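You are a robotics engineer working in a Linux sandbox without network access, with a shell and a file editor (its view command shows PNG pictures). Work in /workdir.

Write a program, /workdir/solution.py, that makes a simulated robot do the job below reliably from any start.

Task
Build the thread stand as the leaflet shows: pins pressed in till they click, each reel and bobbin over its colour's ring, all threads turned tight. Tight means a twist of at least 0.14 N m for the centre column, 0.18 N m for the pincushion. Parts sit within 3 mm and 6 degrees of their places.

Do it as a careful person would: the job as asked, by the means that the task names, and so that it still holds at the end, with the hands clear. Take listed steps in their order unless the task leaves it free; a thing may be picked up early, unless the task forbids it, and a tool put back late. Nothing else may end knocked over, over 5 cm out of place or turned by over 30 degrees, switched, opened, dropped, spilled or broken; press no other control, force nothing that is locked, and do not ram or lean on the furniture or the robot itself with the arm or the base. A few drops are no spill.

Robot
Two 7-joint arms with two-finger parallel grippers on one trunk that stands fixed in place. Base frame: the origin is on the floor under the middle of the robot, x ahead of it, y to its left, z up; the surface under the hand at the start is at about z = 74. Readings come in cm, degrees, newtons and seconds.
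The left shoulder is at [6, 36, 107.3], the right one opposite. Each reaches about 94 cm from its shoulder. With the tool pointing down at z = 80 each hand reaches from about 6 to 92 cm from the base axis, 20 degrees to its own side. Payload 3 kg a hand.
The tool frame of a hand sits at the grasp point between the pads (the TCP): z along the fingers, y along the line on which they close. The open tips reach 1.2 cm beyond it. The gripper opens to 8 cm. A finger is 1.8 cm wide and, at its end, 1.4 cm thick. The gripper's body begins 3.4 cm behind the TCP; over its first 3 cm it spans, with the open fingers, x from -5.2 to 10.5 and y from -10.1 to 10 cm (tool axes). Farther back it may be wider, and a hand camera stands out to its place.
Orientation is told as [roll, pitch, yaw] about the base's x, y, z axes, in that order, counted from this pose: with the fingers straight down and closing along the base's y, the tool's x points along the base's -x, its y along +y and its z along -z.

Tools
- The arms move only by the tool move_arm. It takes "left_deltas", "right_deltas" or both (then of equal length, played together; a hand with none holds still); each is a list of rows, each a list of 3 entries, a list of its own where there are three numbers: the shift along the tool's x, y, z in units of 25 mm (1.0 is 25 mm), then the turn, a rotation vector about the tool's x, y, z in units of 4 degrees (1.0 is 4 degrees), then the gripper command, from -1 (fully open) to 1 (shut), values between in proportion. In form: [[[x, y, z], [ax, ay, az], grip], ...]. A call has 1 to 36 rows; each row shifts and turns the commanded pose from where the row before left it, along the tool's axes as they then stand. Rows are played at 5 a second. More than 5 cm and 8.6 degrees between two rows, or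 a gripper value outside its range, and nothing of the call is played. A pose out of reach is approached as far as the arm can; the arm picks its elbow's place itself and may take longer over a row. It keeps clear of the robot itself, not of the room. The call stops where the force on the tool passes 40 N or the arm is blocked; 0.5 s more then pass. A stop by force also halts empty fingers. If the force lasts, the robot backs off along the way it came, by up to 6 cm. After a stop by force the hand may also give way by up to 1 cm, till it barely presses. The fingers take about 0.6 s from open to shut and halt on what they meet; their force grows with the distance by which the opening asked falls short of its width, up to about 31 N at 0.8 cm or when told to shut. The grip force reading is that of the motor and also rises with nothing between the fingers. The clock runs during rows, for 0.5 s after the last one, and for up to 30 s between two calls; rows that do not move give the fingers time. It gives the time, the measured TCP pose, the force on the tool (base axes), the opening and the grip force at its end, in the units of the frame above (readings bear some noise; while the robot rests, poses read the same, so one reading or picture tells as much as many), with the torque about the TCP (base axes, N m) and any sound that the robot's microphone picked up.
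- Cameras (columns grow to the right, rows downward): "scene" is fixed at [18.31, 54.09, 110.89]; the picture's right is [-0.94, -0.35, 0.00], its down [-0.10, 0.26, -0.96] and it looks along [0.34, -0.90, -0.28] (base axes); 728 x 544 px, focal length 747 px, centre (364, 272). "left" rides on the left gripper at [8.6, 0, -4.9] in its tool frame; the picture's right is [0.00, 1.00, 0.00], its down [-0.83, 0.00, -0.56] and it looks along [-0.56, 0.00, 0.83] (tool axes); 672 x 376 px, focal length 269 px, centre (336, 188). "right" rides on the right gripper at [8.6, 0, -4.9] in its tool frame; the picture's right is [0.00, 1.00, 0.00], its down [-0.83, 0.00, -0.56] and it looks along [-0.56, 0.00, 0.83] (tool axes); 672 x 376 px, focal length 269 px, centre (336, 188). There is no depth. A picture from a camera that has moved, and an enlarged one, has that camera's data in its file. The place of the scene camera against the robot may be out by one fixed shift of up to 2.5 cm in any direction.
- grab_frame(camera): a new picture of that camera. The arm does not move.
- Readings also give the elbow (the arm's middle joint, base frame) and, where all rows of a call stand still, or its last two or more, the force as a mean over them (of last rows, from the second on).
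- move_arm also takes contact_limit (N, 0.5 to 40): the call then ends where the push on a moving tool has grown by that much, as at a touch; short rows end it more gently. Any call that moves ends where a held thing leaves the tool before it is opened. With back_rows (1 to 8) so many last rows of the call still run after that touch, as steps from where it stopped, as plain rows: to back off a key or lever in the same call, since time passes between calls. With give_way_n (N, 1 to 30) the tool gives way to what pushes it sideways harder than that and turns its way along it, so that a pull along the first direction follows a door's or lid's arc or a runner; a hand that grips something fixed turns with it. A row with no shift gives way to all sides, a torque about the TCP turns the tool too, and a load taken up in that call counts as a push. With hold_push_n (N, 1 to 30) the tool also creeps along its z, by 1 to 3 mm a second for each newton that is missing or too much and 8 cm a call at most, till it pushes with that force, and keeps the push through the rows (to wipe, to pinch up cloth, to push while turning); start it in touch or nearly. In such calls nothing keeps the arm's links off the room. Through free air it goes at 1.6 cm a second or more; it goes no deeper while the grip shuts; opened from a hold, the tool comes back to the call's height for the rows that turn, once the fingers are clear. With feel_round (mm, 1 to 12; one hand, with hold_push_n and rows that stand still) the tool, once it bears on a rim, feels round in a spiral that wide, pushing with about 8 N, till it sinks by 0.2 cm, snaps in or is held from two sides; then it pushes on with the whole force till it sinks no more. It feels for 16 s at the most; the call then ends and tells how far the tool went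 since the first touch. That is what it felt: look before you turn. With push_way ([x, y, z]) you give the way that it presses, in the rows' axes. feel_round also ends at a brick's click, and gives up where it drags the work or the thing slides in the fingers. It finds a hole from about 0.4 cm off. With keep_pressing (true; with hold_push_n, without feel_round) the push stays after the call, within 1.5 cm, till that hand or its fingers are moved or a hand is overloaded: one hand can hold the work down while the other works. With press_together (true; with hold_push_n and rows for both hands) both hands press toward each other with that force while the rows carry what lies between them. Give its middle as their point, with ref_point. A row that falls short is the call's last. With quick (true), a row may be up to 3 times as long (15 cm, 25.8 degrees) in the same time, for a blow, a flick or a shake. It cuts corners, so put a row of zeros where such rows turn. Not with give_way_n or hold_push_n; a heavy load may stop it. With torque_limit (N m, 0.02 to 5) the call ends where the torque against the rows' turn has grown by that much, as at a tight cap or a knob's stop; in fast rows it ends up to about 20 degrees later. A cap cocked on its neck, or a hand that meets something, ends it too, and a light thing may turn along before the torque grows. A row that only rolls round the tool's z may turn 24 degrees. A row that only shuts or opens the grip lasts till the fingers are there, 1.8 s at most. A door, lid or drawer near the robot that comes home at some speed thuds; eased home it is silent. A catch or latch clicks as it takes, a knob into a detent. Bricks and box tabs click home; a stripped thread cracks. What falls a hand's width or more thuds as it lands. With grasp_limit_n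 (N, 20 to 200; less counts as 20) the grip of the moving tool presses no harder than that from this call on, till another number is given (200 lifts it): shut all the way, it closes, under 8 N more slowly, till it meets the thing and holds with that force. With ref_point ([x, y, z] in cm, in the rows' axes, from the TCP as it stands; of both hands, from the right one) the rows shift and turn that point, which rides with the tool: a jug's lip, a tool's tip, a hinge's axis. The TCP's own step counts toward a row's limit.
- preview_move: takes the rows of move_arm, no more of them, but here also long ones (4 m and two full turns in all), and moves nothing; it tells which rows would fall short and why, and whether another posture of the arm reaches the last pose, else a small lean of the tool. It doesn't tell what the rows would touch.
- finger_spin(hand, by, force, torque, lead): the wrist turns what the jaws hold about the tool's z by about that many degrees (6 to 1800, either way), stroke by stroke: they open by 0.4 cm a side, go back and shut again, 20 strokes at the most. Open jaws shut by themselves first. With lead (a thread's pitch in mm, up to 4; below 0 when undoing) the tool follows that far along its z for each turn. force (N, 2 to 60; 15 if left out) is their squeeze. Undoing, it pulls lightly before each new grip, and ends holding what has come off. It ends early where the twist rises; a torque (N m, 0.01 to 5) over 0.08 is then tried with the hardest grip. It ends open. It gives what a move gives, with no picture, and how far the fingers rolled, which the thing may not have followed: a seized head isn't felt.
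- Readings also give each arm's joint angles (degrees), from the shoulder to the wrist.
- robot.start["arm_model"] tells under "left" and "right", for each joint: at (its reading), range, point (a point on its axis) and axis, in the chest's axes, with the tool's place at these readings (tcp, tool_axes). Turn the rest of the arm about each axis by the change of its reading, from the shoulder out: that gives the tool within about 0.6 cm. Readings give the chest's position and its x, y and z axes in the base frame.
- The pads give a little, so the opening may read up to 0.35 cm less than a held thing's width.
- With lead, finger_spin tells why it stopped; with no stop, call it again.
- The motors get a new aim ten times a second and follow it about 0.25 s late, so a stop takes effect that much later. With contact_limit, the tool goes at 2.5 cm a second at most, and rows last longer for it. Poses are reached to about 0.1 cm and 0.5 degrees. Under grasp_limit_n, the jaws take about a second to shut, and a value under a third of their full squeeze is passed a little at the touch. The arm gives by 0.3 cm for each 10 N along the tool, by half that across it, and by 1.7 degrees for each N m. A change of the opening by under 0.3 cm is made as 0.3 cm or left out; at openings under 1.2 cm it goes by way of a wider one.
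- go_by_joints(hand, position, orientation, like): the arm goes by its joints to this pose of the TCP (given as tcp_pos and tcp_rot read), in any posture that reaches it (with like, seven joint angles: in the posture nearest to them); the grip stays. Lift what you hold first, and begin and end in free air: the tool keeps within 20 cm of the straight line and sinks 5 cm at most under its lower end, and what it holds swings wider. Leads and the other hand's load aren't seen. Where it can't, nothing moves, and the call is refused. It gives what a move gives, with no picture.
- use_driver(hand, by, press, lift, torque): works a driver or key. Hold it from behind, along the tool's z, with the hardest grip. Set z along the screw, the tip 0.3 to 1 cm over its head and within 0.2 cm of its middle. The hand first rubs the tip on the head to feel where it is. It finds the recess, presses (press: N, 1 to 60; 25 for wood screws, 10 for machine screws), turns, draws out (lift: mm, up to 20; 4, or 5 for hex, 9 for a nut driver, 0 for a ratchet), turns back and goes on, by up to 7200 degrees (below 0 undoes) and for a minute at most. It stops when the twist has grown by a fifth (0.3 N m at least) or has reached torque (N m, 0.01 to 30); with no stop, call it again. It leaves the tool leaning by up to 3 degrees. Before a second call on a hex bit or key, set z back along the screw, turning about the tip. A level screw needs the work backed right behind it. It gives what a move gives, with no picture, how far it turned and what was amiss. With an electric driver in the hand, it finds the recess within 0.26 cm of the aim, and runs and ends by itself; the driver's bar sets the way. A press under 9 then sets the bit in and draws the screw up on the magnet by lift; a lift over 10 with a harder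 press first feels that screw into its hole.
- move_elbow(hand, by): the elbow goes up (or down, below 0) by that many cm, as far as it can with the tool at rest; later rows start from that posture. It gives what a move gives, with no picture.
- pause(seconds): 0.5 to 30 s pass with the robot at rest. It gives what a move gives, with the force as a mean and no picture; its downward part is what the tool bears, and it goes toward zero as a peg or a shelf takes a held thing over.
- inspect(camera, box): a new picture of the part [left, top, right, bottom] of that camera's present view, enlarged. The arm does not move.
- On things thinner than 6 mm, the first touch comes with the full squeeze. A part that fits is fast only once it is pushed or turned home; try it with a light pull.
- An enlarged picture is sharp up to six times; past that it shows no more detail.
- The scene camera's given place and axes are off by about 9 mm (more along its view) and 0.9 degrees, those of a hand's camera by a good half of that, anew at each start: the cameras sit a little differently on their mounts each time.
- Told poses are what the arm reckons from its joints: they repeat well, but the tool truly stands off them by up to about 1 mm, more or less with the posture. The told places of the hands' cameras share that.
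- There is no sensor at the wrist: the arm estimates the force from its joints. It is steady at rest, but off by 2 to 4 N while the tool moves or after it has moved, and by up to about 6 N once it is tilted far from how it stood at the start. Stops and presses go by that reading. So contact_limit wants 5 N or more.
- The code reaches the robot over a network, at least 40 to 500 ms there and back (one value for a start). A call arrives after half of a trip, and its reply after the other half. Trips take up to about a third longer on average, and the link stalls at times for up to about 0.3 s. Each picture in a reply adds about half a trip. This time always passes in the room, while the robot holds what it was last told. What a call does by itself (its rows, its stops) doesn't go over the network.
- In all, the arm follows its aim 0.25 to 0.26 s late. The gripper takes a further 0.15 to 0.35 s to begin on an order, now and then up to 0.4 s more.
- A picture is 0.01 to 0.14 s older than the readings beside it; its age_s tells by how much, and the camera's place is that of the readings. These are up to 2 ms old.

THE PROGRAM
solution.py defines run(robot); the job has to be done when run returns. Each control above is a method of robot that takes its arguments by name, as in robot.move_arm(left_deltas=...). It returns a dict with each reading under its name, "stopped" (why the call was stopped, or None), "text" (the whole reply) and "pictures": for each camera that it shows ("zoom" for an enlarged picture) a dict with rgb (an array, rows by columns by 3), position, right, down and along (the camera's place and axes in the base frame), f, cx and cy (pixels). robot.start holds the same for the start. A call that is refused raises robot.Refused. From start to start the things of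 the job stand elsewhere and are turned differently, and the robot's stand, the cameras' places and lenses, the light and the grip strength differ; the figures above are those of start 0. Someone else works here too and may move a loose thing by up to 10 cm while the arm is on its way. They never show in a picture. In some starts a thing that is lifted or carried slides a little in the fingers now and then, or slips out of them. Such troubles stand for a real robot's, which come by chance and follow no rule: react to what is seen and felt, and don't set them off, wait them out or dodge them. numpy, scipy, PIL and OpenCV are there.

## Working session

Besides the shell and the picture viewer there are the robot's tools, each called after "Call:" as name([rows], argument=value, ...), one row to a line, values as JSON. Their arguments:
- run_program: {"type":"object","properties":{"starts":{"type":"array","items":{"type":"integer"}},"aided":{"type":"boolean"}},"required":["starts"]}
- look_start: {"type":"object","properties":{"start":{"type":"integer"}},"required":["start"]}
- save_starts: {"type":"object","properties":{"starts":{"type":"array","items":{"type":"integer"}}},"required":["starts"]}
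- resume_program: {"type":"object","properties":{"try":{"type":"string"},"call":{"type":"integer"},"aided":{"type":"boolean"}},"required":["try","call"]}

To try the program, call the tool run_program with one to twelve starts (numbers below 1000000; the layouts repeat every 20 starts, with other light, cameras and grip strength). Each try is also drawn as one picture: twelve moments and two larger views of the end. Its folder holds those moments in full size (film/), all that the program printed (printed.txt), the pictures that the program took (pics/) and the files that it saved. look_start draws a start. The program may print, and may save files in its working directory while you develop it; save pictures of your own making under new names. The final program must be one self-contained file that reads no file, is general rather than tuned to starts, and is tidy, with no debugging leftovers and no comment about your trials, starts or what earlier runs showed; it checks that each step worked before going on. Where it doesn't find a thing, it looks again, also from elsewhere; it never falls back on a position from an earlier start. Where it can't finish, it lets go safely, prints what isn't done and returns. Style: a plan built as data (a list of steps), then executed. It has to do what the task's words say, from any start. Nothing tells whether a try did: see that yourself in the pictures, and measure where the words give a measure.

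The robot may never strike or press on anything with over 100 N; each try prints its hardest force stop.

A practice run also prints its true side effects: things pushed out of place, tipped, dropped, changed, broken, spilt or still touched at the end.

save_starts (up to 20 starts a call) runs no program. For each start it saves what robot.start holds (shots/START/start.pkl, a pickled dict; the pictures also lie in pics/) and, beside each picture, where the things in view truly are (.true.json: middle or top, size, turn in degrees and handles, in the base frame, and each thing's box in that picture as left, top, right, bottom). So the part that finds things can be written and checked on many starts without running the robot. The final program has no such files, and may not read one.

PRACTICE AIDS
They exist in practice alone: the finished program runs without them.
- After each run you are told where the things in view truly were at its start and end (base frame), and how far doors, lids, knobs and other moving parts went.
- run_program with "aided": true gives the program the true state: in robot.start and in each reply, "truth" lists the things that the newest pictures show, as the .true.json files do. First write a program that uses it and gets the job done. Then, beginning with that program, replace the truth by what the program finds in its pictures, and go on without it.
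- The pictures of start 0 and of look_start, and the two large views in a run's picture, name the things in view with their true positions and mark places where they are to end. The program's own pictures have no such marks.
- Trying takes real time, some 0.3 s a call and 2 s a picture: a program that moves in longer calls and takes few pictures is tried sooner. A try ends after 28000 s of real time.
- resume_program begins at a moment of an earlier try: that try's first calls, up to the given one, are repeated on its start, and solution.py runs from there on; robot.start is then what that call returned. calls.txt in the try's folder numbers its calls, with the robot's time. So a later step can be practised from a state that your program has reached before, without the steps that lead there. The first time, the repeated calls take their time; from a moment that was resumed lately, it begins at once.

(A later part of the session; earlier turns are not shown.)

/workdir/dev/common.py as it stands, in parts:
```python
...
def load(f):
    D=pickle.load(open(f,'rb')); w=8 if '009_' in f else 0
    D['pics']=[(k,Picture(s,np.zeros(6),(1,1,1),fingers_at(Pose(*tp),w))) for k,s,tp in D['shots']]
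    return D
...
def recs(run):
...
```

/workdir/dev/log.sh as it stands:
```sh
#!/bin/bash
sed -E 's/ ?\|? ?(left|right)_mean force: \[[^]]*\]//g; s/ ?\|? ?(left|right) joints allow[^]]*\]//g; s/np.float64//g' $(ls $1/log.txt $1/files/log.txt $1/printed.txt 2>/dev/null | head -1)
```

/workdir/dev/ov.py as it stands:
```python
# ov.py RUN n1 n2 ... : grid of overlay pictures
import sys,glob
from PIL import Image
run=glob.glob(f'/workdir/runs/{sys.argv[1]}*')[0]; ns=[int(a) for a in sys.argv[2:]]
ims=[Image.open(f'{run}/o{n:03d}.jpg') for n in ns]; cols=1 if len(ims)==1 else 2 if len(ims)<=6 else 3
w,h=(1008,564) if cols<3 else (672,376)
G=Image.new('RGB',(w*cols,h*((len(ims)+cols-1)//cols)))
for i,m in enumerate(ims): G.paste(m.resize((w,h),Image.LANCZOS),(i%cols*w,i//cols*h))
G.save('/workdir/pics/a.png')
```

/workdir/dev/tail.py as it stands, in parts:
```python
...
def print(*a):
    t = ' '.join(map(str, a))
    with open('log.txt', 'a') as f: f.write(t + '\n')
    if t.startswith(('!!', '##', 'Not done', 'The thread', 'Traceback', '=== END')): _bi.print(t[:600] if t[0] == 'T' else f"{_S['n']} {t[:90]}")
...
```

View /workdir/runs/038_start17/film.png

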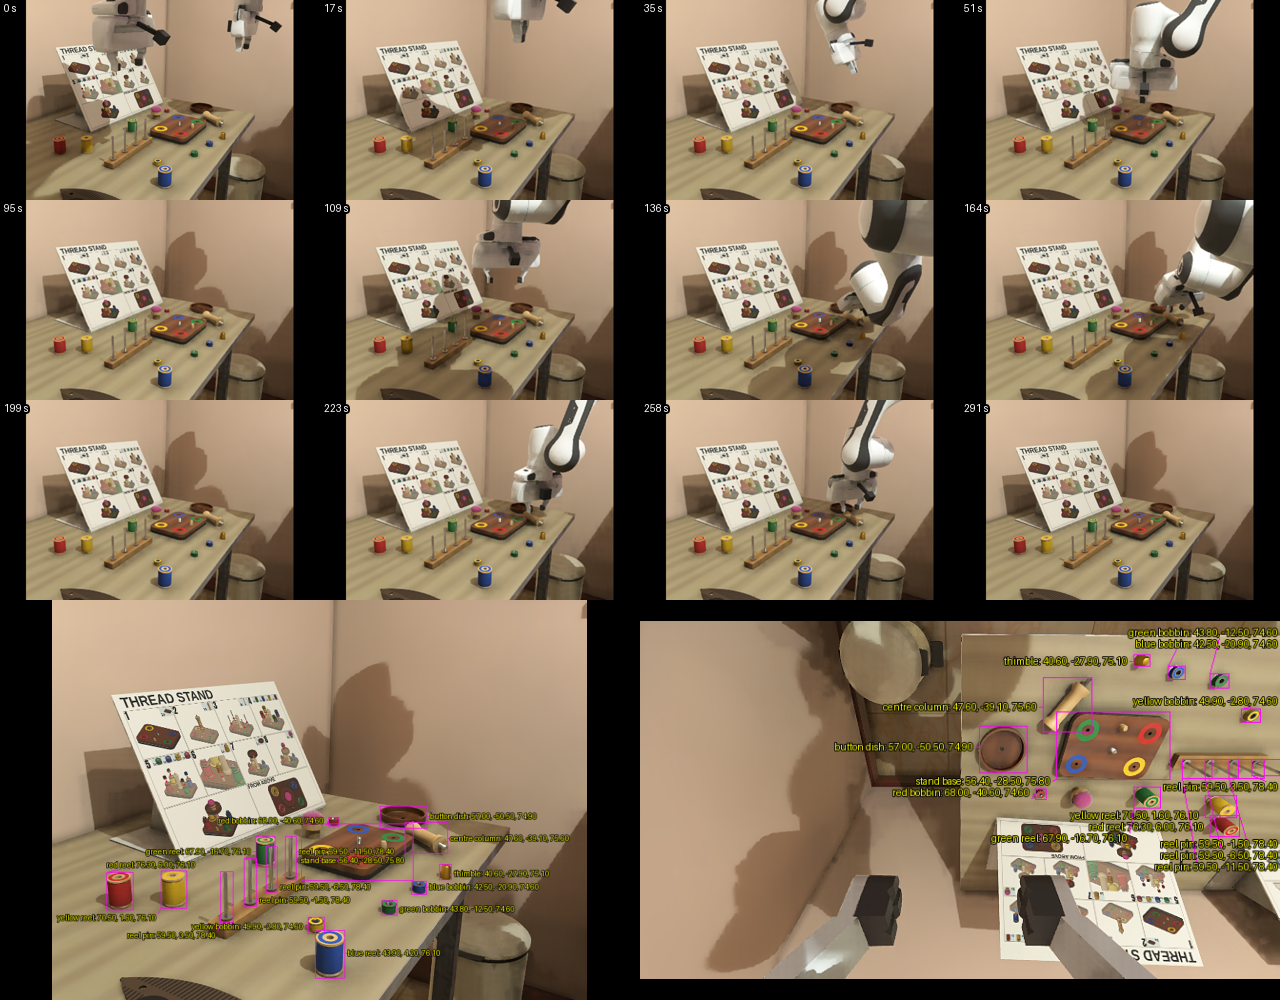

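```bash
cd /workdir && python - <<'E'
import pickle
R=pickle.load(open('runs/038_start17/recs.pkl','rb'))
for r in R:
    t=[x for x in r['tlist'] or [] if 'base' in x['name']]
    print(r['n'],r['tag'],[{k:v for k,v in x.items() if k not in('box','name','size','boxes')} for x in t])
E
python dev/ov.py 038_start17 25 29 31 33
```

```text
5 find_fittings/survey [{'centre': [55.0, -25.8, 75.8], 'yaw': -91.0, 'tilt': 0, 'foot_top_z': [74.0, 77.7]}]
7 find_fittings/survey [{'centre': [55.0, -25.8, 75.8], 'yaw': -91.0, 'tilt': 0, 'foot_top_z': [74.0, 77.7]}]
9 look_at/closer_looks [{'centre': [55.0, -25.8, 75.8], 'yaw': -91.0, 'tilt': 0, 'foot_top_z': [74.0, 77.7]}]
11 look_at/closer_looks [{'centre': [55.0, -25.8, 75.8], 'yaw': -91.0, 'tilt': 0, 'foot_top_z': [74.0, 77.7]}]
13 look_at/closer_looks [{'centre': [55.0, -25.8, 75.8], 'yaw': -91.0, 'tilt': 0, 'foot_top_z': [74.0, 77.7]}]
15 look_at/closer_looks [{'centre': [55.0, -25.8, 75.8], 'yaw': -91.0, 'tilt': 0, 'foot_top_z': [74.0, 77.7]}]
17 look_at/closer_looks [{'centre': [55.0, -25.8, 75.8], 'yaw': -91.0, 'tilt': 0, 'foot_top_z': [74.0, 77.7]}]
19 look_at/closer_looks [{'centre': [55.0, -25.8, 75.8], 'yaw': -91.0, 'tilt': 0, 'foot_top_z': [74.0, 77.7]}]
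21 look_at/looks_round [{'centre': [55.0, -25.8, 75.8], 'yaw': -91.0, 'tilt': 0, 'foot_top_z': [74.0, 77.7]}]
23 look_at/looks_round [{'centre': [55.0, -25.8, 75.8], 'yaw': -91.0, 'tilt': 0, 'foot_top_z': [74.0, 77.7]}]
25 look_at/looks_round [{'centre': [55.0, -25.8, 75.8], 'yaw': -91.0, 'tilt': 0, 'foot_top_z': [74.0, 77.7]}]
29 look_at/looks_round [{'centre': [55.0, -25.8, 75.8], 'yaw': -91.0, 'tilt': 0, 'foot_top_z': [74.0, 77.7]}]
31 look_at/looks_round [{'centre': [55.0, -25.8, 75.8], 'yaw': -91.0, 'tilt': 0, 'foot_top_z': [74.0, 77.7]}]
33 look_at/looks_round [{'centre': [55.0, -25.8, 75.8], 'yaw': -91.0, 'tilt': 0, 'foot_top_z': [74.0, 77.7]}]
36 pick/new [{'centre': [56.4, -28.5, 75.8], 'yaw': -93.0, 'tilt': 0, 'foot_top_z': [74.0, 77.7]}]
40 pick/new [{'centre': [56.4, -28.5, 75.8], 'yaw': -93.0, 'tilt': 0, 'foot_top_z': [74.0, 77.7]}]
44 pick/new [{'centre': [56.4, -28.5, 75.8], 'yaw': -93.0, 'tilt': 0, 'foot_top_z': [74.0, 77.7]}]
48 pick/new [{'centre': [56.4, -28.5, 75.8], 'yaw': -93.0, 'tilt': 0, 'foot_top_z': [74.0, 77.7]}]
54 pick/new [{'centre': [56.4, -28.5, 75.8], 'yaw': -93.0, 'tilt': 0, 'foot_top_z': [74.0, 77.7]}]
58 pick/new [{'centre': [56.4, -28.5, 75.8], 'yaw': -93.0, 'tilt': 0, 'foot_top_z': [74.0, 77.7]}]
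62 pick/new [{'centre': [56.4, -28.5, 75.8], 'yaw': -93.0, 'tilt': 0, 'foot_top_z': [74.0, 77.7]}]
66 pick/new [{'centre': [56.4, -28.5, 75.8], 'yaw': -93.0, 'tilt': 0, 'foot_top_z': [74.0, 77.7]}]
70 pick/new [{'centre': [56.4, -28.5, 75.8], 'yaw': -93.0, 'tilt': 0, 'foot_top_z': [74.0, 77.7]}]
```

View /workdir/pics/a.png

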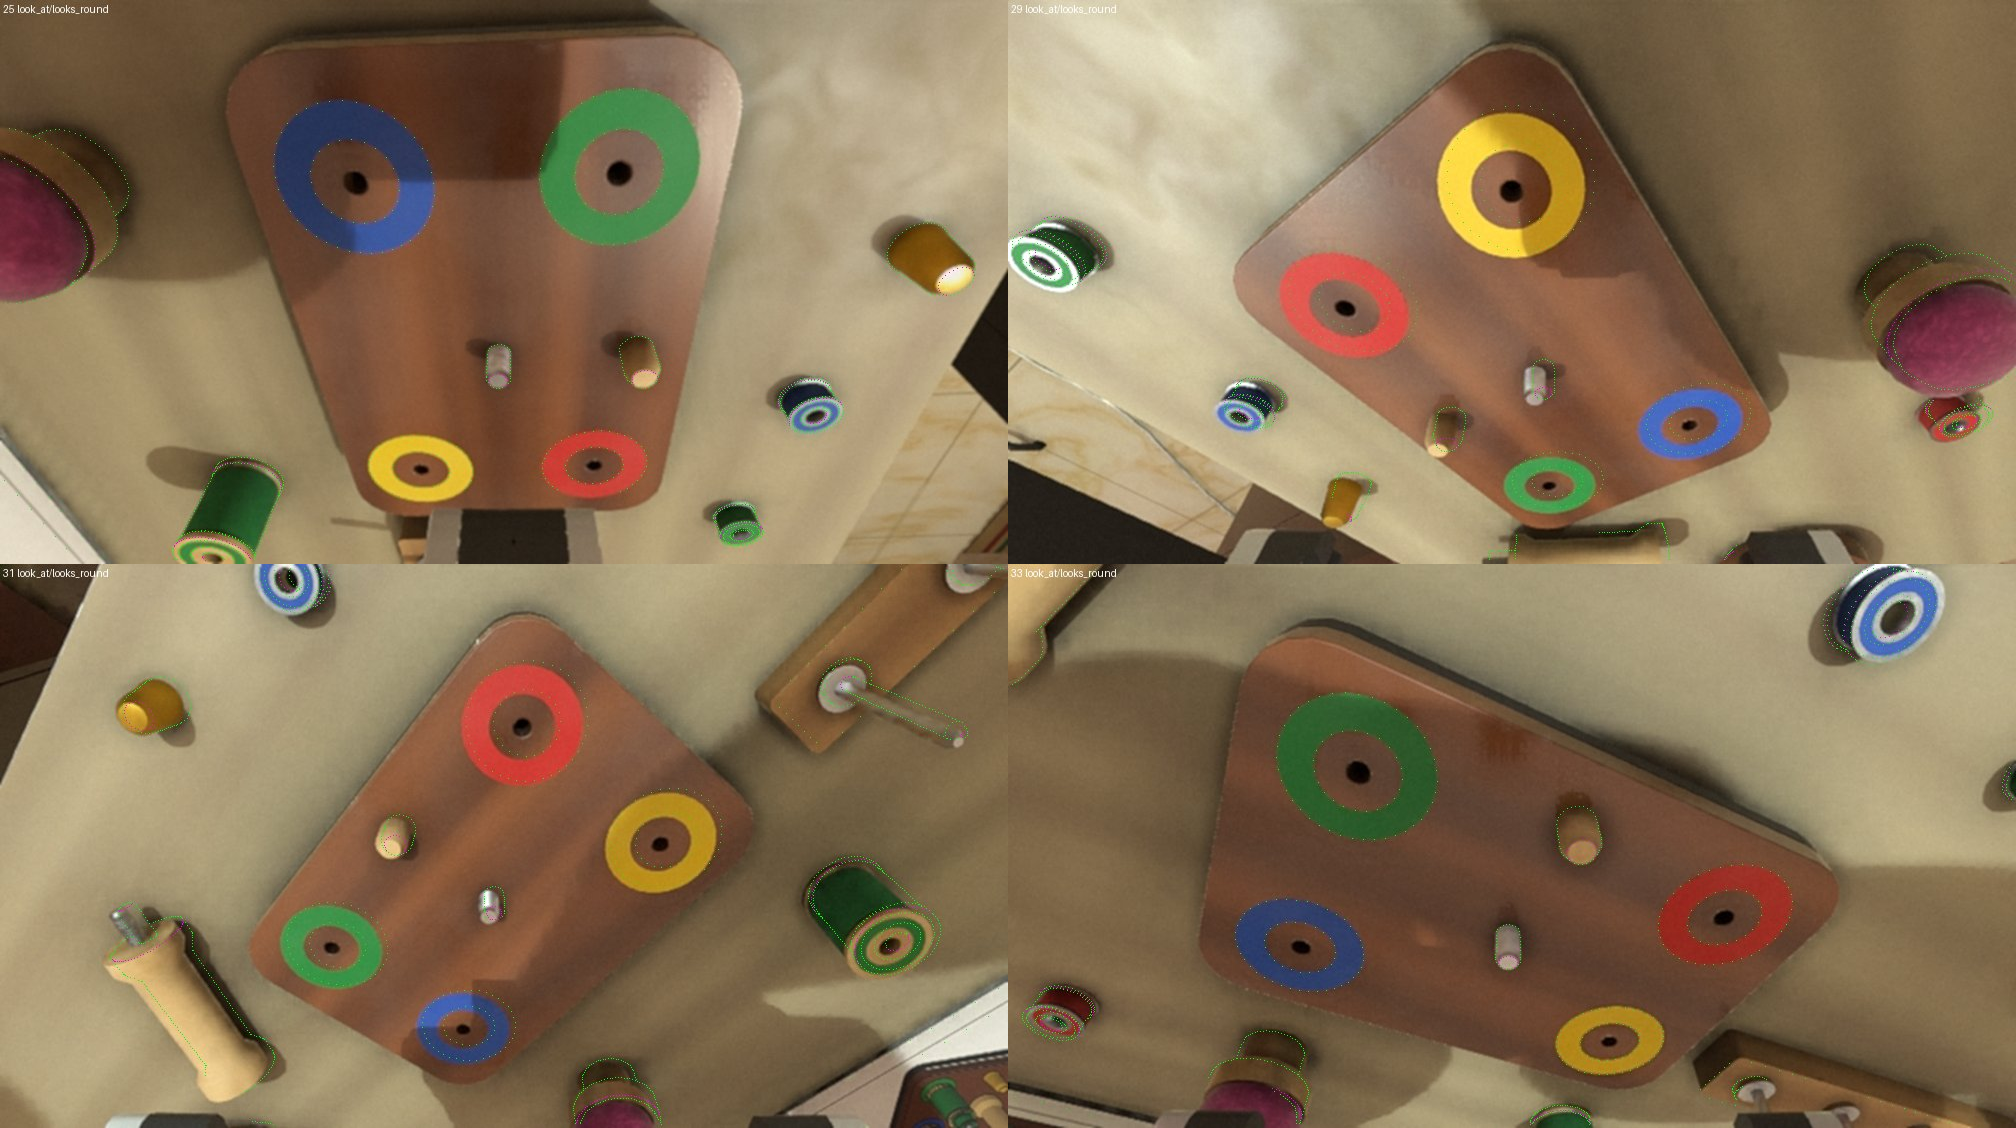

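```bash
cd /workdir && dev/log.sh runs/038_start12 | sed -n '/FORCED DROP of yellow reel/,/GAVE UP yellow reel/p' | grep -v "track_stand\| picture " | sed -E 's/ J\[[^]]*\]//; s/ t[0-9]+ / /' | awk '!/move_a/ || /stopped/ || /hold_push/' | cut -c1-170 | head -90
```

```text
## FORCED DROP of yellow reel after row 9 of 25 at [57.79 0.08 86.88]
!! the yellow reel slipped out of the fingers
=== yellow reel call 201 wall 632
   seek yellow reel True [58.68 0.67 75.58] ax[0.85 0.52 0.00] [0.70 0.99 2.98] (6s)
   refit yellow reel True [58.59 0.60 75.58] ax[0.85 0.53 0.00] [0.79 1.00 2.00] 
   next_move SHOVE left [64.18 4.10 77.70] to [61.64 2.51 77.70] yaw -58 tilt -0 (51s)
  215 r go_by_ {'position': [46.89360829551162, -61.15016049131836, 107.3], 'orientation': [0, 0, -31.598370121793245], 'like': [-31.59837012179324, -11.519244867990544, 
=== yellow reel call 220 wall 715
   seek yellow reel True [60.68 1.67 75.58] ax[-0.85 -0.53 0.00] [0.72 0.99 3.00] (10s)
   refit yellow reel True [60.63 1.69 75.58] ax[-0.84 -0.54 0.00] [0.79 1.00 2.00] 
   next_move SHOVE right [62.66 2.98 77.97] to [60.12 1.37 77.97] yaw -58 tilt 25 (68s)
=== yellow reel call 237 wall 821
  245 r move_e {'by': 30} [57.98 -2.87 90.09] [0.0 10.1 134.7] F[1 1 1] w0.00 right hand out of reach, approached as far as the arm can: row 1
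   seek yellow reel True [55.53 -1.46 75.58] ax[0.85 0.53 0.00] [0.69 1.00 3.00] (6s)
   refit yellow reel True [55.52 -1.50 75.58] ax[0.84 0.54 0.00] [0.78 1.00 2.00] 
   next_move SHOVE left [61.09 2.04 77.97] to [58.56 0.43 77.97] yaw -58 tilt 25 (73s)
=== yellow reel call 256 wall 934
   seek yellow reel True [54.01 -2.48 75.58] ax[0.85 0.53 0.00] [0.75 1.00 3.00] (6s)
   refit yellow reel True [54.07 -2.51 75.18] ax[0.84 0.54 0.01] [0.75 1.00 2.00] (4s)
   next_move red reel right cost 1.6 yaw 60 tilt 0 roll 0 RELAY [59.70 -23.09 74.00] ax[0.00 0.00 1.00] (69s)
   refit red reel True [49.09 -11.61 74.00] ax[0.00 -0.00 1.00] [0.88 1.00 1.00] 
   pick red reel held [-0.05 0.00 3.84] ax[-0.00 -0.00 -1.00] (19s)
   measure_load [-0.05 0.01 3.84] ax[-0.00 -0.00 -1.00] [0.88 1.00 0.93] 
   lower True above -0.01 lead 0.00 gap -0.10 foot [0.02 0.01] load [-0.05 0.01 3.84] 
=== yellow reel call 280 wall 1054
   next_move SHOVE right [53.83 1.78 75.50] to [55.44 -0.76 75.50] yaw 32 tilt -0 (91s)
=== yellow reel call 284 wall 1159
   seek yellow reel True [55.29 -4.26 75.58] ax[0.84 0.54 0.00] [0.66 1.00 3.00] (7s)
   refit yellow reel True [55.22 -4.29 75.58] ax[0.84 0.54 0.00] [0.78 1.00 2.00] (4s)
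   next_move SHOVE left [58.61 -5.68 77.98] to [56.99 -3.16 77.98] yaw -147 tilt 45 (87s)
  301 l move_a12 {'contact_limit': 10} [57.24 -3.39 78.57] [-0.2 45.2 -147.4] F[1 0 3] w0.00 stopped in row 11 (left hand): touch
=== yellow reel call 302 wall 1292
  308 l move_e {'by': 30} [55.67 -0.58 90.22] [-0.1 19.8 -1.9] F[1 0 2] w0.00 left hand out of reach, approached as far as the arm can: row 1
   seek yellow reel True [58.03 -1.12 75.58] ax[-0.84 -0.54 0.00] [0.76 1.00 3.00] (10s)
   refit yellow reel True [58.05 -1.10 75.58] ax[-0.84 -0.54 0.00] [0.81 1.00 2.00] 
   next_move SHOVE right [58.18 -5.18 77.97] to [56.56 -2.66 77.97] yaw 33 tilt 25 (112s)
=== yellow reel call 320 wall 1450
   seek yellow reel True [53.56 -1.64 75.58] ax[0.83 0.56 0.00] [0.68 1.00 3.00] (11s)
   refit yellow reel True [53.50 -1.66 75.58] ax[0.83 0.56 0.00] [0.77 1.00 2.00] (3s)
   next_move SHOVE right [58.96 2.04 77.70] to [56.48 0.36 77.70] yaw 124 tilt -0 (85s)
## GAVE UP yellow reel
```

```bash
cd /workdir && dev/log.sh runs/038_start14 | sed -n '/FORCED DROP of blue reel/,/GAVE UP blue reel/p' | grep -v "track_stand\| picture " | sed -E 's/ J\[[^]]*\]//; s/ t[0-9]+ / /' | awk '!/move_a/ || /stopped/ || /hold_push/' | cut -c1-170 | head -60
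```

```text
## FORCED DROP of blue reel after row 10 of 16 at [78.94 -23.34 86.90]
!! the blue reel slipped out of the fingers
=== blue reel call 225 wall 623
   seek blue reel True [78.13 -16.98 75.58] ax[0.50 -0.86 0.00] [0.75 1.00 3.00] (7s)
   refit blue reel True [78.12 -17.02 75.58] ax[0.50 -0.87 0.00] [0.82 1.00 2.00] 
   next_move SHOVE right [77.42 -15.81 77.98] to [78.92 -18.41 77.98] yaw 120 tilt 45 (35s)
  241 r move_a12 {'contact_limit': 10} [78.41 -17.78 78.10] [-0.1 44.9 119.9] F[-1 -0 1] w0.00 stopped in row 10 (right hand): touch
=== blue reel call 242 wall 687
   seek blue reel True [78.83 -18.35 75.58] ax[0.55 -0.84 0.00] [0.75 0.97 3.00] (8s)
   refit blue reel True [78.84 -18.36 75.58] ax[0.54 -0.84 0.00] [0.82 1.00 2.00] 
   next_move red reel right cost 1.8 yaw 30 tilt 0 roll 0 RELAY [80.67 -37.47 74.00] ax[0.00 0.00 1.00] (39s)
   refit red reel True [84.34 -27.87 74.00] ax[0.00 -0.00 1.00] [0.91 1.00 1.00] 
   pick red reel held [-0.05 0.00 3.86] ax[0.00 0.00 -1.00] (9s)
   measure_load [-0.02 -0.03 3.86] ax[0.00 0.00 -1.00] [0.90 1.00 0.92] 
   lower True above 0.00 lead 0.00 gap -0.10 foot [-0.04 0.05] load [-0.02 -0.03 3.86] 
=== blue reel call 266 wall 761
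   next_move SHOVE right [82.38 -23.94 77.70] to [80.77 -21.40 77.70] yaw 32 tilt -0 (50s)
=== blue reel call 270 wall 823
   seek blue reel True [77.85 -16.64 75.58] ax[0.54 -0.84 0.00] [0.76 0.95 3.00] (7s)
   refit blue reel True [77.86 -16.64 75.58] ax[0.53 -0.85 0.00] [0.80 1.00 2.00] 
   next_move SHOVE right [77.12 -15.46 77.98] to [78.71 -18.00 77.98] yaw 122 tilt 45 (45s)
=== blue reel call 287 wall 905
   seek blue reel True [81.14 -21.87 75.58] ax[-0.55 0.84 0.00] [0.76 0.95 3.00] (7s)
   refit blue reel True [81.13 -21.91 75.58] ax[-0.53 0.85 0.00] [0.81 1.00 2.00] 
   next_move SHOVE right [82.54 -24.15 75.50] to [80.94 -21.61 75.50] yaw 32 tilt -0 (50s)
  302 r move_a12 {'contact_limit': 10} [80.96 -21.59 75.59] [0.2 -0.2 32.0] F[1 -1 1] w0.00 stopped in row 12 (right hand): touch
=== blue reel call 303 wall 990
   seek blue reel True [77.70 -16.31 75.58] ax[0.53 -0.85 0.00] [0.73 0.93 3.00] (11s)
   refit blue reel True [77.71 -16.33 75.58] ax[0.53 -0.85 0.00] [0.80 1.00 2.00] 
   next_move SHOVE right [76.71 -14.71 77.97] to [78.29 -17.26 77.97] yaw -58 tilt -25 (33s)
  317 r move_e {'by': 30} [76.75 -14.80 82.03] [0.1 -25.1 -58.1] F[1 -2 1] w0.00 right hand out of reach, approached as far as the arm can: row 1
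  319 r move_a12 {'contact_limit': 10} [78.23 -17.09 78.14] [0.1 -25.0 -58.1] F[-1 1 3] w0.00 stopped in row 12 (right hand): touch
=== blue reel call 320 wall 1065
   seek blue reel True [80.75 -21.14 75.58] ax[-0.54 0.84 0.00] [0.72 0.97 3.00] (15s)
   refit blue reel True [80.74 -21.20 75.58] ax[-0.53 0.85 0.00] [0.82 1.00 2.00] 
   next_move red bobbin right cost 4.8 yaw -180 tilt 22 roll 0 RELAY [65.85 -9.12 74.00] ax[0.00 0.00 1.00] (12s)
   refit red bobbin True [86.68 -14.00 74.00] ax[0.00 -0.00 1.00] [0.84 0.84 1.00] 
   pick red bobbin held [-0.69 0.00 1.66] ax[0.38 0.00 -0.93] (9s)
   measure_load [-0.69 -0.02 1.66] ax[0.38 0.00 -0.93] [0.94 1.00 0.73] 
   lower True above -0.00 lead 0.00 gap -0.10 foot [0.03 -0.04] load [-0.69 -0.02 1.66] 
=== blue reel call 344 wall 1129
   next_move None (7s)
!! no grip on the blue reel leads to its place
## GAVE UP blue reel
```

```bash
cd /workdir && cat dev/common.py; cat dev/t56.py; cat src/10_shapes.py | sed -n 1,140p
```

```text
import sys,time,pickle,glob,os; sys.path.insert(0,'/workdir/dev'); sys.path.insert(0,'/workdir')
from sol import *
from PIL import Image, ImageDraw
from montage import montage
def overlay(pic,things,scale=1,spacing=0.12,color=(0,255,0),mask=False):
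    rgb=np.float32(pic.raw)
    if mask:
        near=np.min(list(pic.layers.values()),0).repeat(2,0).repeat(2,1)[:pic.size[1],:pic.size[0]]; rgb[np.isfinite(near)]*=0.6
    im=Image.fromarray(np.clip(rgb,0,255).astype(np.uint8)).resize(tuple(int(v*scale) for v in pic.size),Image.LANCZOS); d=ImageDraw.Draw(im)
    for t in things:
        if t is None or t.pose is None or not hasattr(t.shape,'marks'): continue
        m=t.shape.marks(t.pose,pic.eye,spacing); W=t.pose.at(m.points)
        px,dep=pic.project(W); ok=pic.shows(W,t.name)
        for (u,v),w,o in zip((px+0.5)*scale,m.weights,ok):
            if o: d.point([u,v],fill=color if w>0.9 else (255,0,255))
    return im
SH={'centre column':COLUMN,'reel pin':PIN,'thimble':THIMBLE,'button dish':DISH,'pincushion':CUSHION}
for h in RINGS: SH[h+' reel']=reel_shape(h); SH[h+' bobbin']=bobbin_shape(h)
def truth_thing(t):
    n=t['name']; c=np.array(t['centre'],float); sh=SH.get(n)
    if sh is None: return None
    fr=turn('z',t['yaw'])@turn('y',t['tilt'])
    o=c-fr@sh.middle
    if t['tilt']==0 and abs(o[2]-74)<0.15: o[2]=74
    return Thing(n,sh,Pose(o,fr))
def load(f):
    D=pickle.load(open(f,'rb')); w=8 if '009_' in f else 0
    D['pics']=[(k,Picture(s,np.zeros(6),(1,1,1),fingers_at(Pose(*tp),w))) for k,s,tp in D['shots']]
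    return D
def loadcal(f):
    D=load(f); mount,bal=pickle.load(open(f.replace('data.pkl','cal.pkl'),'rb'))
    for k,p in D['pics']: p.remount(mount); p.rebalance(bal)
    D['W']={n:Pose(o,fr) for n,o,fr in pickle.load(open(f.replace('data.pkl','world.pkl'),'rb'))}
    D['P']=lambda *ks:[p for k,p in D['pics'] if k in ks]
    return D
def crop(p,things,c,r=48,scale=3):
    u,v=p.project(c)[0]; return overlay(p,things,scale,0.25).crop(tuple(int(scale*x) for x in (u-r,v-r,u+r,v+r)))

def plan_view(b,marks=(),title='',k=6):
    im=Image.new('RGB',(90*k,70*k),'white'); d=ImageDraw.Draw(im)
    xy=lambda p:((25-p[1])*k,(97-p[0])*k)
    for t in b.known():
        for p in t.skin:
            g=int(np.clip((p[2]-74)*20,0,255)); d.point(xy(p),fill=(g,100,255-g))
    for p in marks:
        u,v=xy(p); d.ellipse([u-3,v-3,u+3,v+3],outline='red')
    d.text((3,3),title,fill='black'); return im
def grid(ims,cols,path):
    w=max(i.width for i in ims); h=max(i.height for i in ims); rows=(len(ims)+cols-1)//cols
    G=Image.new('RGB',(w*cols,h*rows),'gray')
    for n,i in enumerate(ims): G.paste(i,(n%cols*w,n//cols*h))
    G.save(path)

def recs(run):
    import json
    run=glob.glob(f'/workdir/runs/{run}*')[0]; out={}
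    for r in pickle.load(open(run+'/recs.pkl','rb')):
        r['dir']=run; out[r['n']]=r
    files={}
    for j in glob.glob(run+'/pics/*.json'):
        if 'true' in j: continue
        d=json.load(open(j)); files[(tuple(d['position']),round(d['f'],1),d.get('age_s'))]=j[:-5]+'.png'
    for r in out.values():
        s=r['shot']; r['file']=files.get((tuple(s['position']),round(s['f'],1),s.get('age_s')))
    return out
def rec_pic(r,mount=None,balance=None):
    shot=dict(r['shot'],rgb=np.array(Image.open(r['file']).convert('RGB')))
    if 'lens' in r: shot['position']=r['lens']
    return Picture(shot,r['mount'] if mount is None else mount,r['balance'] if balance is None else balance,fingers_at(Pose(*r['tool']),r['width']))
def rec_bench(r):
    b=Bench([Thing(s.part,s.shape) for s in PLAN])
    for n,p in r['things'].items(): b.put(b[n].posed(p and Pose(*p)))
    b.riders={n:(c,Pose(*p)) for n,(c,p) in r['riders'].items()}; b.fixed=set(r['fixed'])
    b.mark_work_area()
    return b
def rec_load(r,b): return r['load'] and b[r['load'][0]].posed(Pose(*r['load'][1]))
# whole job planned offline on every layout, with routes
from common import *
from t47 import R, tilt
np.set_printoptions(precision=0,suppress=True,linewidth=220)
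def first_bench(run):
    RR=recs(run); n=[k for k in sorted(RR) if RR[k]['tag'].startswith('pick')][0]; return rec_bench(RR[n])
def simulate(b):
    job=Job(R); job.bench=b; pl=job.planner=Planner(b,job.arms,job.planner.grips); out=[]
    for a in job.arms: a.aim=a.pose=a.home
    def go(a,goal,opening,tag):
        for o in job.arms:
            if o is not a and apart(o.aim,o.home)[0]>5: go(o,o.home,o.opening,'home')
        try: legs=joined(a.route(goal,b.cloud(),opening)); e=a.ease(legs,b.cloud()).min(); 
        except Trouble as t: out.append(f'!!NOROUTE {tag} {a.side[0]} {a.aim.origin}->{goal.origin}'); e=0
        if e<-2: out.append(f'({tag} e{e:.0f})')
        a.aim=a.pose=goal; a.opening=opening
    def do(t,label):
        a=t.arm; go(a,t.pick.raised(HOVER),t.grip.opening,label+' pick'); a.aim=a.pose=t.pick; a.opening=1.0
        a.load=t.part.posed(t.pick.inverse()@t.part.pose); b.forget(t.part.name)
        place,gap=pl.placing(a,t.goal,t.grip); go(a,place.raised(t.goal.lead+LIFT-gap),1.0,label+' place')
        a.load=None; a.opening=t.grip.opening; a.aim=a.pose=place.raised(3.5); b.put(t.part.posed(t.goal.pose))
        e=a.ease(t.pick,b.cloud())
        if a.side=='left' or t.cost>5.5 or label[0]=='*' or e<3: out.append(f'{label}:{a.side[0]} c{t.cost:.1f} t{tilt(t.pick):.0f} e{e:.0f}/{a.ease(place,b.cloud()):.0f} {t.part.centre[:2]}')
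    for step in PLAN:
        part,later=b[step.part],Planner(b.copy(),pl.arms,pl.grips)
        if part not in b.loose(): continue
        for e in PLAN[:PLAN.index(step)]: later.bench.mount(e.part,'base',Pose((*e.place,e.height)))
        now,lat=(least_cost(p.picks(part,step.grip)) for p in (pl,later))
        if lat>max(now+1,3) and (t:=pl.relay(part,step.grip,later.onward(step.grip,job.seat(step)))): do(t,'*out '+step.part)
    for step in PLAN:
        for k in range(6):
            goal=job.seat(step); t=pl.next_move(b[step.part],goal)
            if not t or isinstance(t,Shove): out.append(f'!!FAIL {step.part} {b[step.part].centre}'); break
            do(t,('' if t.goal is goal or step.shape is COLUMN else '*relay ')+t.part.name)
            if t.goal is goal: break
        b.mount(step.part,'base',Pose((*step.place,step.height)))
    return out
if __name__=='__main__':
    runs={}
    for d in sorted(glob.glob('/workdir/runs/02[0-5]_*/recs.pkl')): name=d.split('/')[-2]; runs[int(name.split('start')[1])%20]=name
    for lay in sorted(runs)[int(sys.argv[1])::2]:
        t0=time.time(); print(lay,' | '.join(simulate(first_bench(runs[lay]))),f'({time.time()-t0:.0f}s)',flush=True)
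"""Builds the thread stand: column, pins, reels, bobbins, thimble, dish and pincushion.

Lengths are in cm and angles in degrees. Every part is found by fitting its known shape to the
pictures of a hand camera, which is first calibrated on the rings of the stand's base. Grips and
paths are planned against what was found. PLAN, near the end, lists the leaflet's steps.
"""
from collections import namedtuple
from dataclasses import dataclass, replace
from itertools import chain, product

import cv2
import numpy as np
from scipy.ndimage import map_coordinates
from scipy.optimize import least_squares
from scipy.spatial import Delaunay, cKDTree
from scipy.spatial.transform import Rotation

TABLE = 74.0
UP = np.array([0.0, 0.0, 1.0])
LEVEL = np.array([1.0, 1.0, 0.0])


class Trouble(Exception):
    """Something did not work out as planned; it may be worth another try."""


class Slipped(Trouble):
    """A part is no longer between the fingers; it is given as it was last held."""

    def __init__(self, part):
        super().__init__(f"the {part.name} slipped out of the fingers")
        self.part = part


# ---------------------------------------------------------------- geometry

def length(vector):
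    return np.linalg.norm(vector, axis=-1)


def unit(vector):
    return vector / (length(vector)[..., None] + 1e-12)


def dot(first, second):
    return (first * second).sum(-1)


def spin(rotation_vector):
    return Rotation.from_rotvec(np.radians(rotation_vector)).as_matrix()


def spin_of(rotation):
    return np.degrees(Rotation.from_matrix(np.array(rotation)).as_rotvec())


def turn(axis, degrees):
    """The rotation (or a stack of them) about the x, y or z axis."""
    return spin(np.asarray(degrees, float)[..., None] * np.eye(3)["xyz".index(axis)])


def angle_between(first, second):
    return np.degrees(np.arccos(np.clip(dot(unit(first), unit(second)), -1, 1)))


def angle_about(axis, first, second):
    return np.degrees(np.arctan2(dot(axis, np.cross(first, second)), dot(first, second)))


def bearing(vector):
    return np.degrees(np.arctan2(vector[..., 1], vector[..., 0]))


def wrapped(degrees, middle=0):
    return (degrees - middle + 180) % 360 - 180 + middle


def ramp(value, low, high):
    return np.clip((value - low) / (high - low), 0, 1)


def spread(low, high, spacing):
    return np.linspace(low, high, int(np.ceil((high - low) / spacing)) + 1)


def lattice(*axes):
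    return np.stack(np.meshgrid(*axes, indexing="ij"), -1).reshape(-1, len(axes))


def circle(radius, height, count):
    angles = (np.arange(count) + 0.5) * 2 * np.pi / count
    return np.stack([radius * np.cos(angles), radius * np.sin(angles), np.full(count, float(height))], 1)


def box_skin(box, spacing):
    """Points on the sides and the top of a box, given as its ranges in x, y and z."""
    points = lattice(*(spread(low, high, spacing) for low, high in box))
    low, high = np.array(box).T
    return points[np.isclose(points, high).any(1) | np.isclose(points[:, :2], low[:2]).any(1)]


class Pose:
    """A place with an orientation, or a whole array of them."""

    def __init__(self, origin=(0, 0, 0), frame=np.eye(3)):
        origin, frame = np.asarray(origin, float), np.asarray(frame, float)
        count = np.broadcast_shapes(origin.shape[:-1], frame.shape[:-2])
        self.origin, self.frame = np.broadcast_to(origin, count + (3,)), np.broadcast_to(frame, count + (3, 3))
        self.axis, self.height = self.frame[..., 2], self.origin[..., 2]

    def __len__(self):
        return len(self.origin)

    def __getitem__(self, index):
        return Pose(self.origin[index], self.frame[index])

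    def __matmul__(self, other):
        return Pose(self.at(other.origin), self.frame @ other.frame)

    def at(self, local):
        return self.origin + np.einsum("...ij,...j->...i", self.frame, local)

    def inverse(self):
        back = self.frame.swapaxes(-1, -2)
        return Pose(-np.einsum("...ij,...j->...i", back, self.origin), back)

    def shifted(self, by):
        return Pose(self.origin + by, self.frame)

    def raised(self, by):
        return self.shifted(np.asarray(by)[..., None] * UP)

    def turned(self, rotation, about):
        return Pose(about, rotation) @ self.shifted(-about)


def standing(pose):
    return pose.axis[..., 2] > 0.95
```

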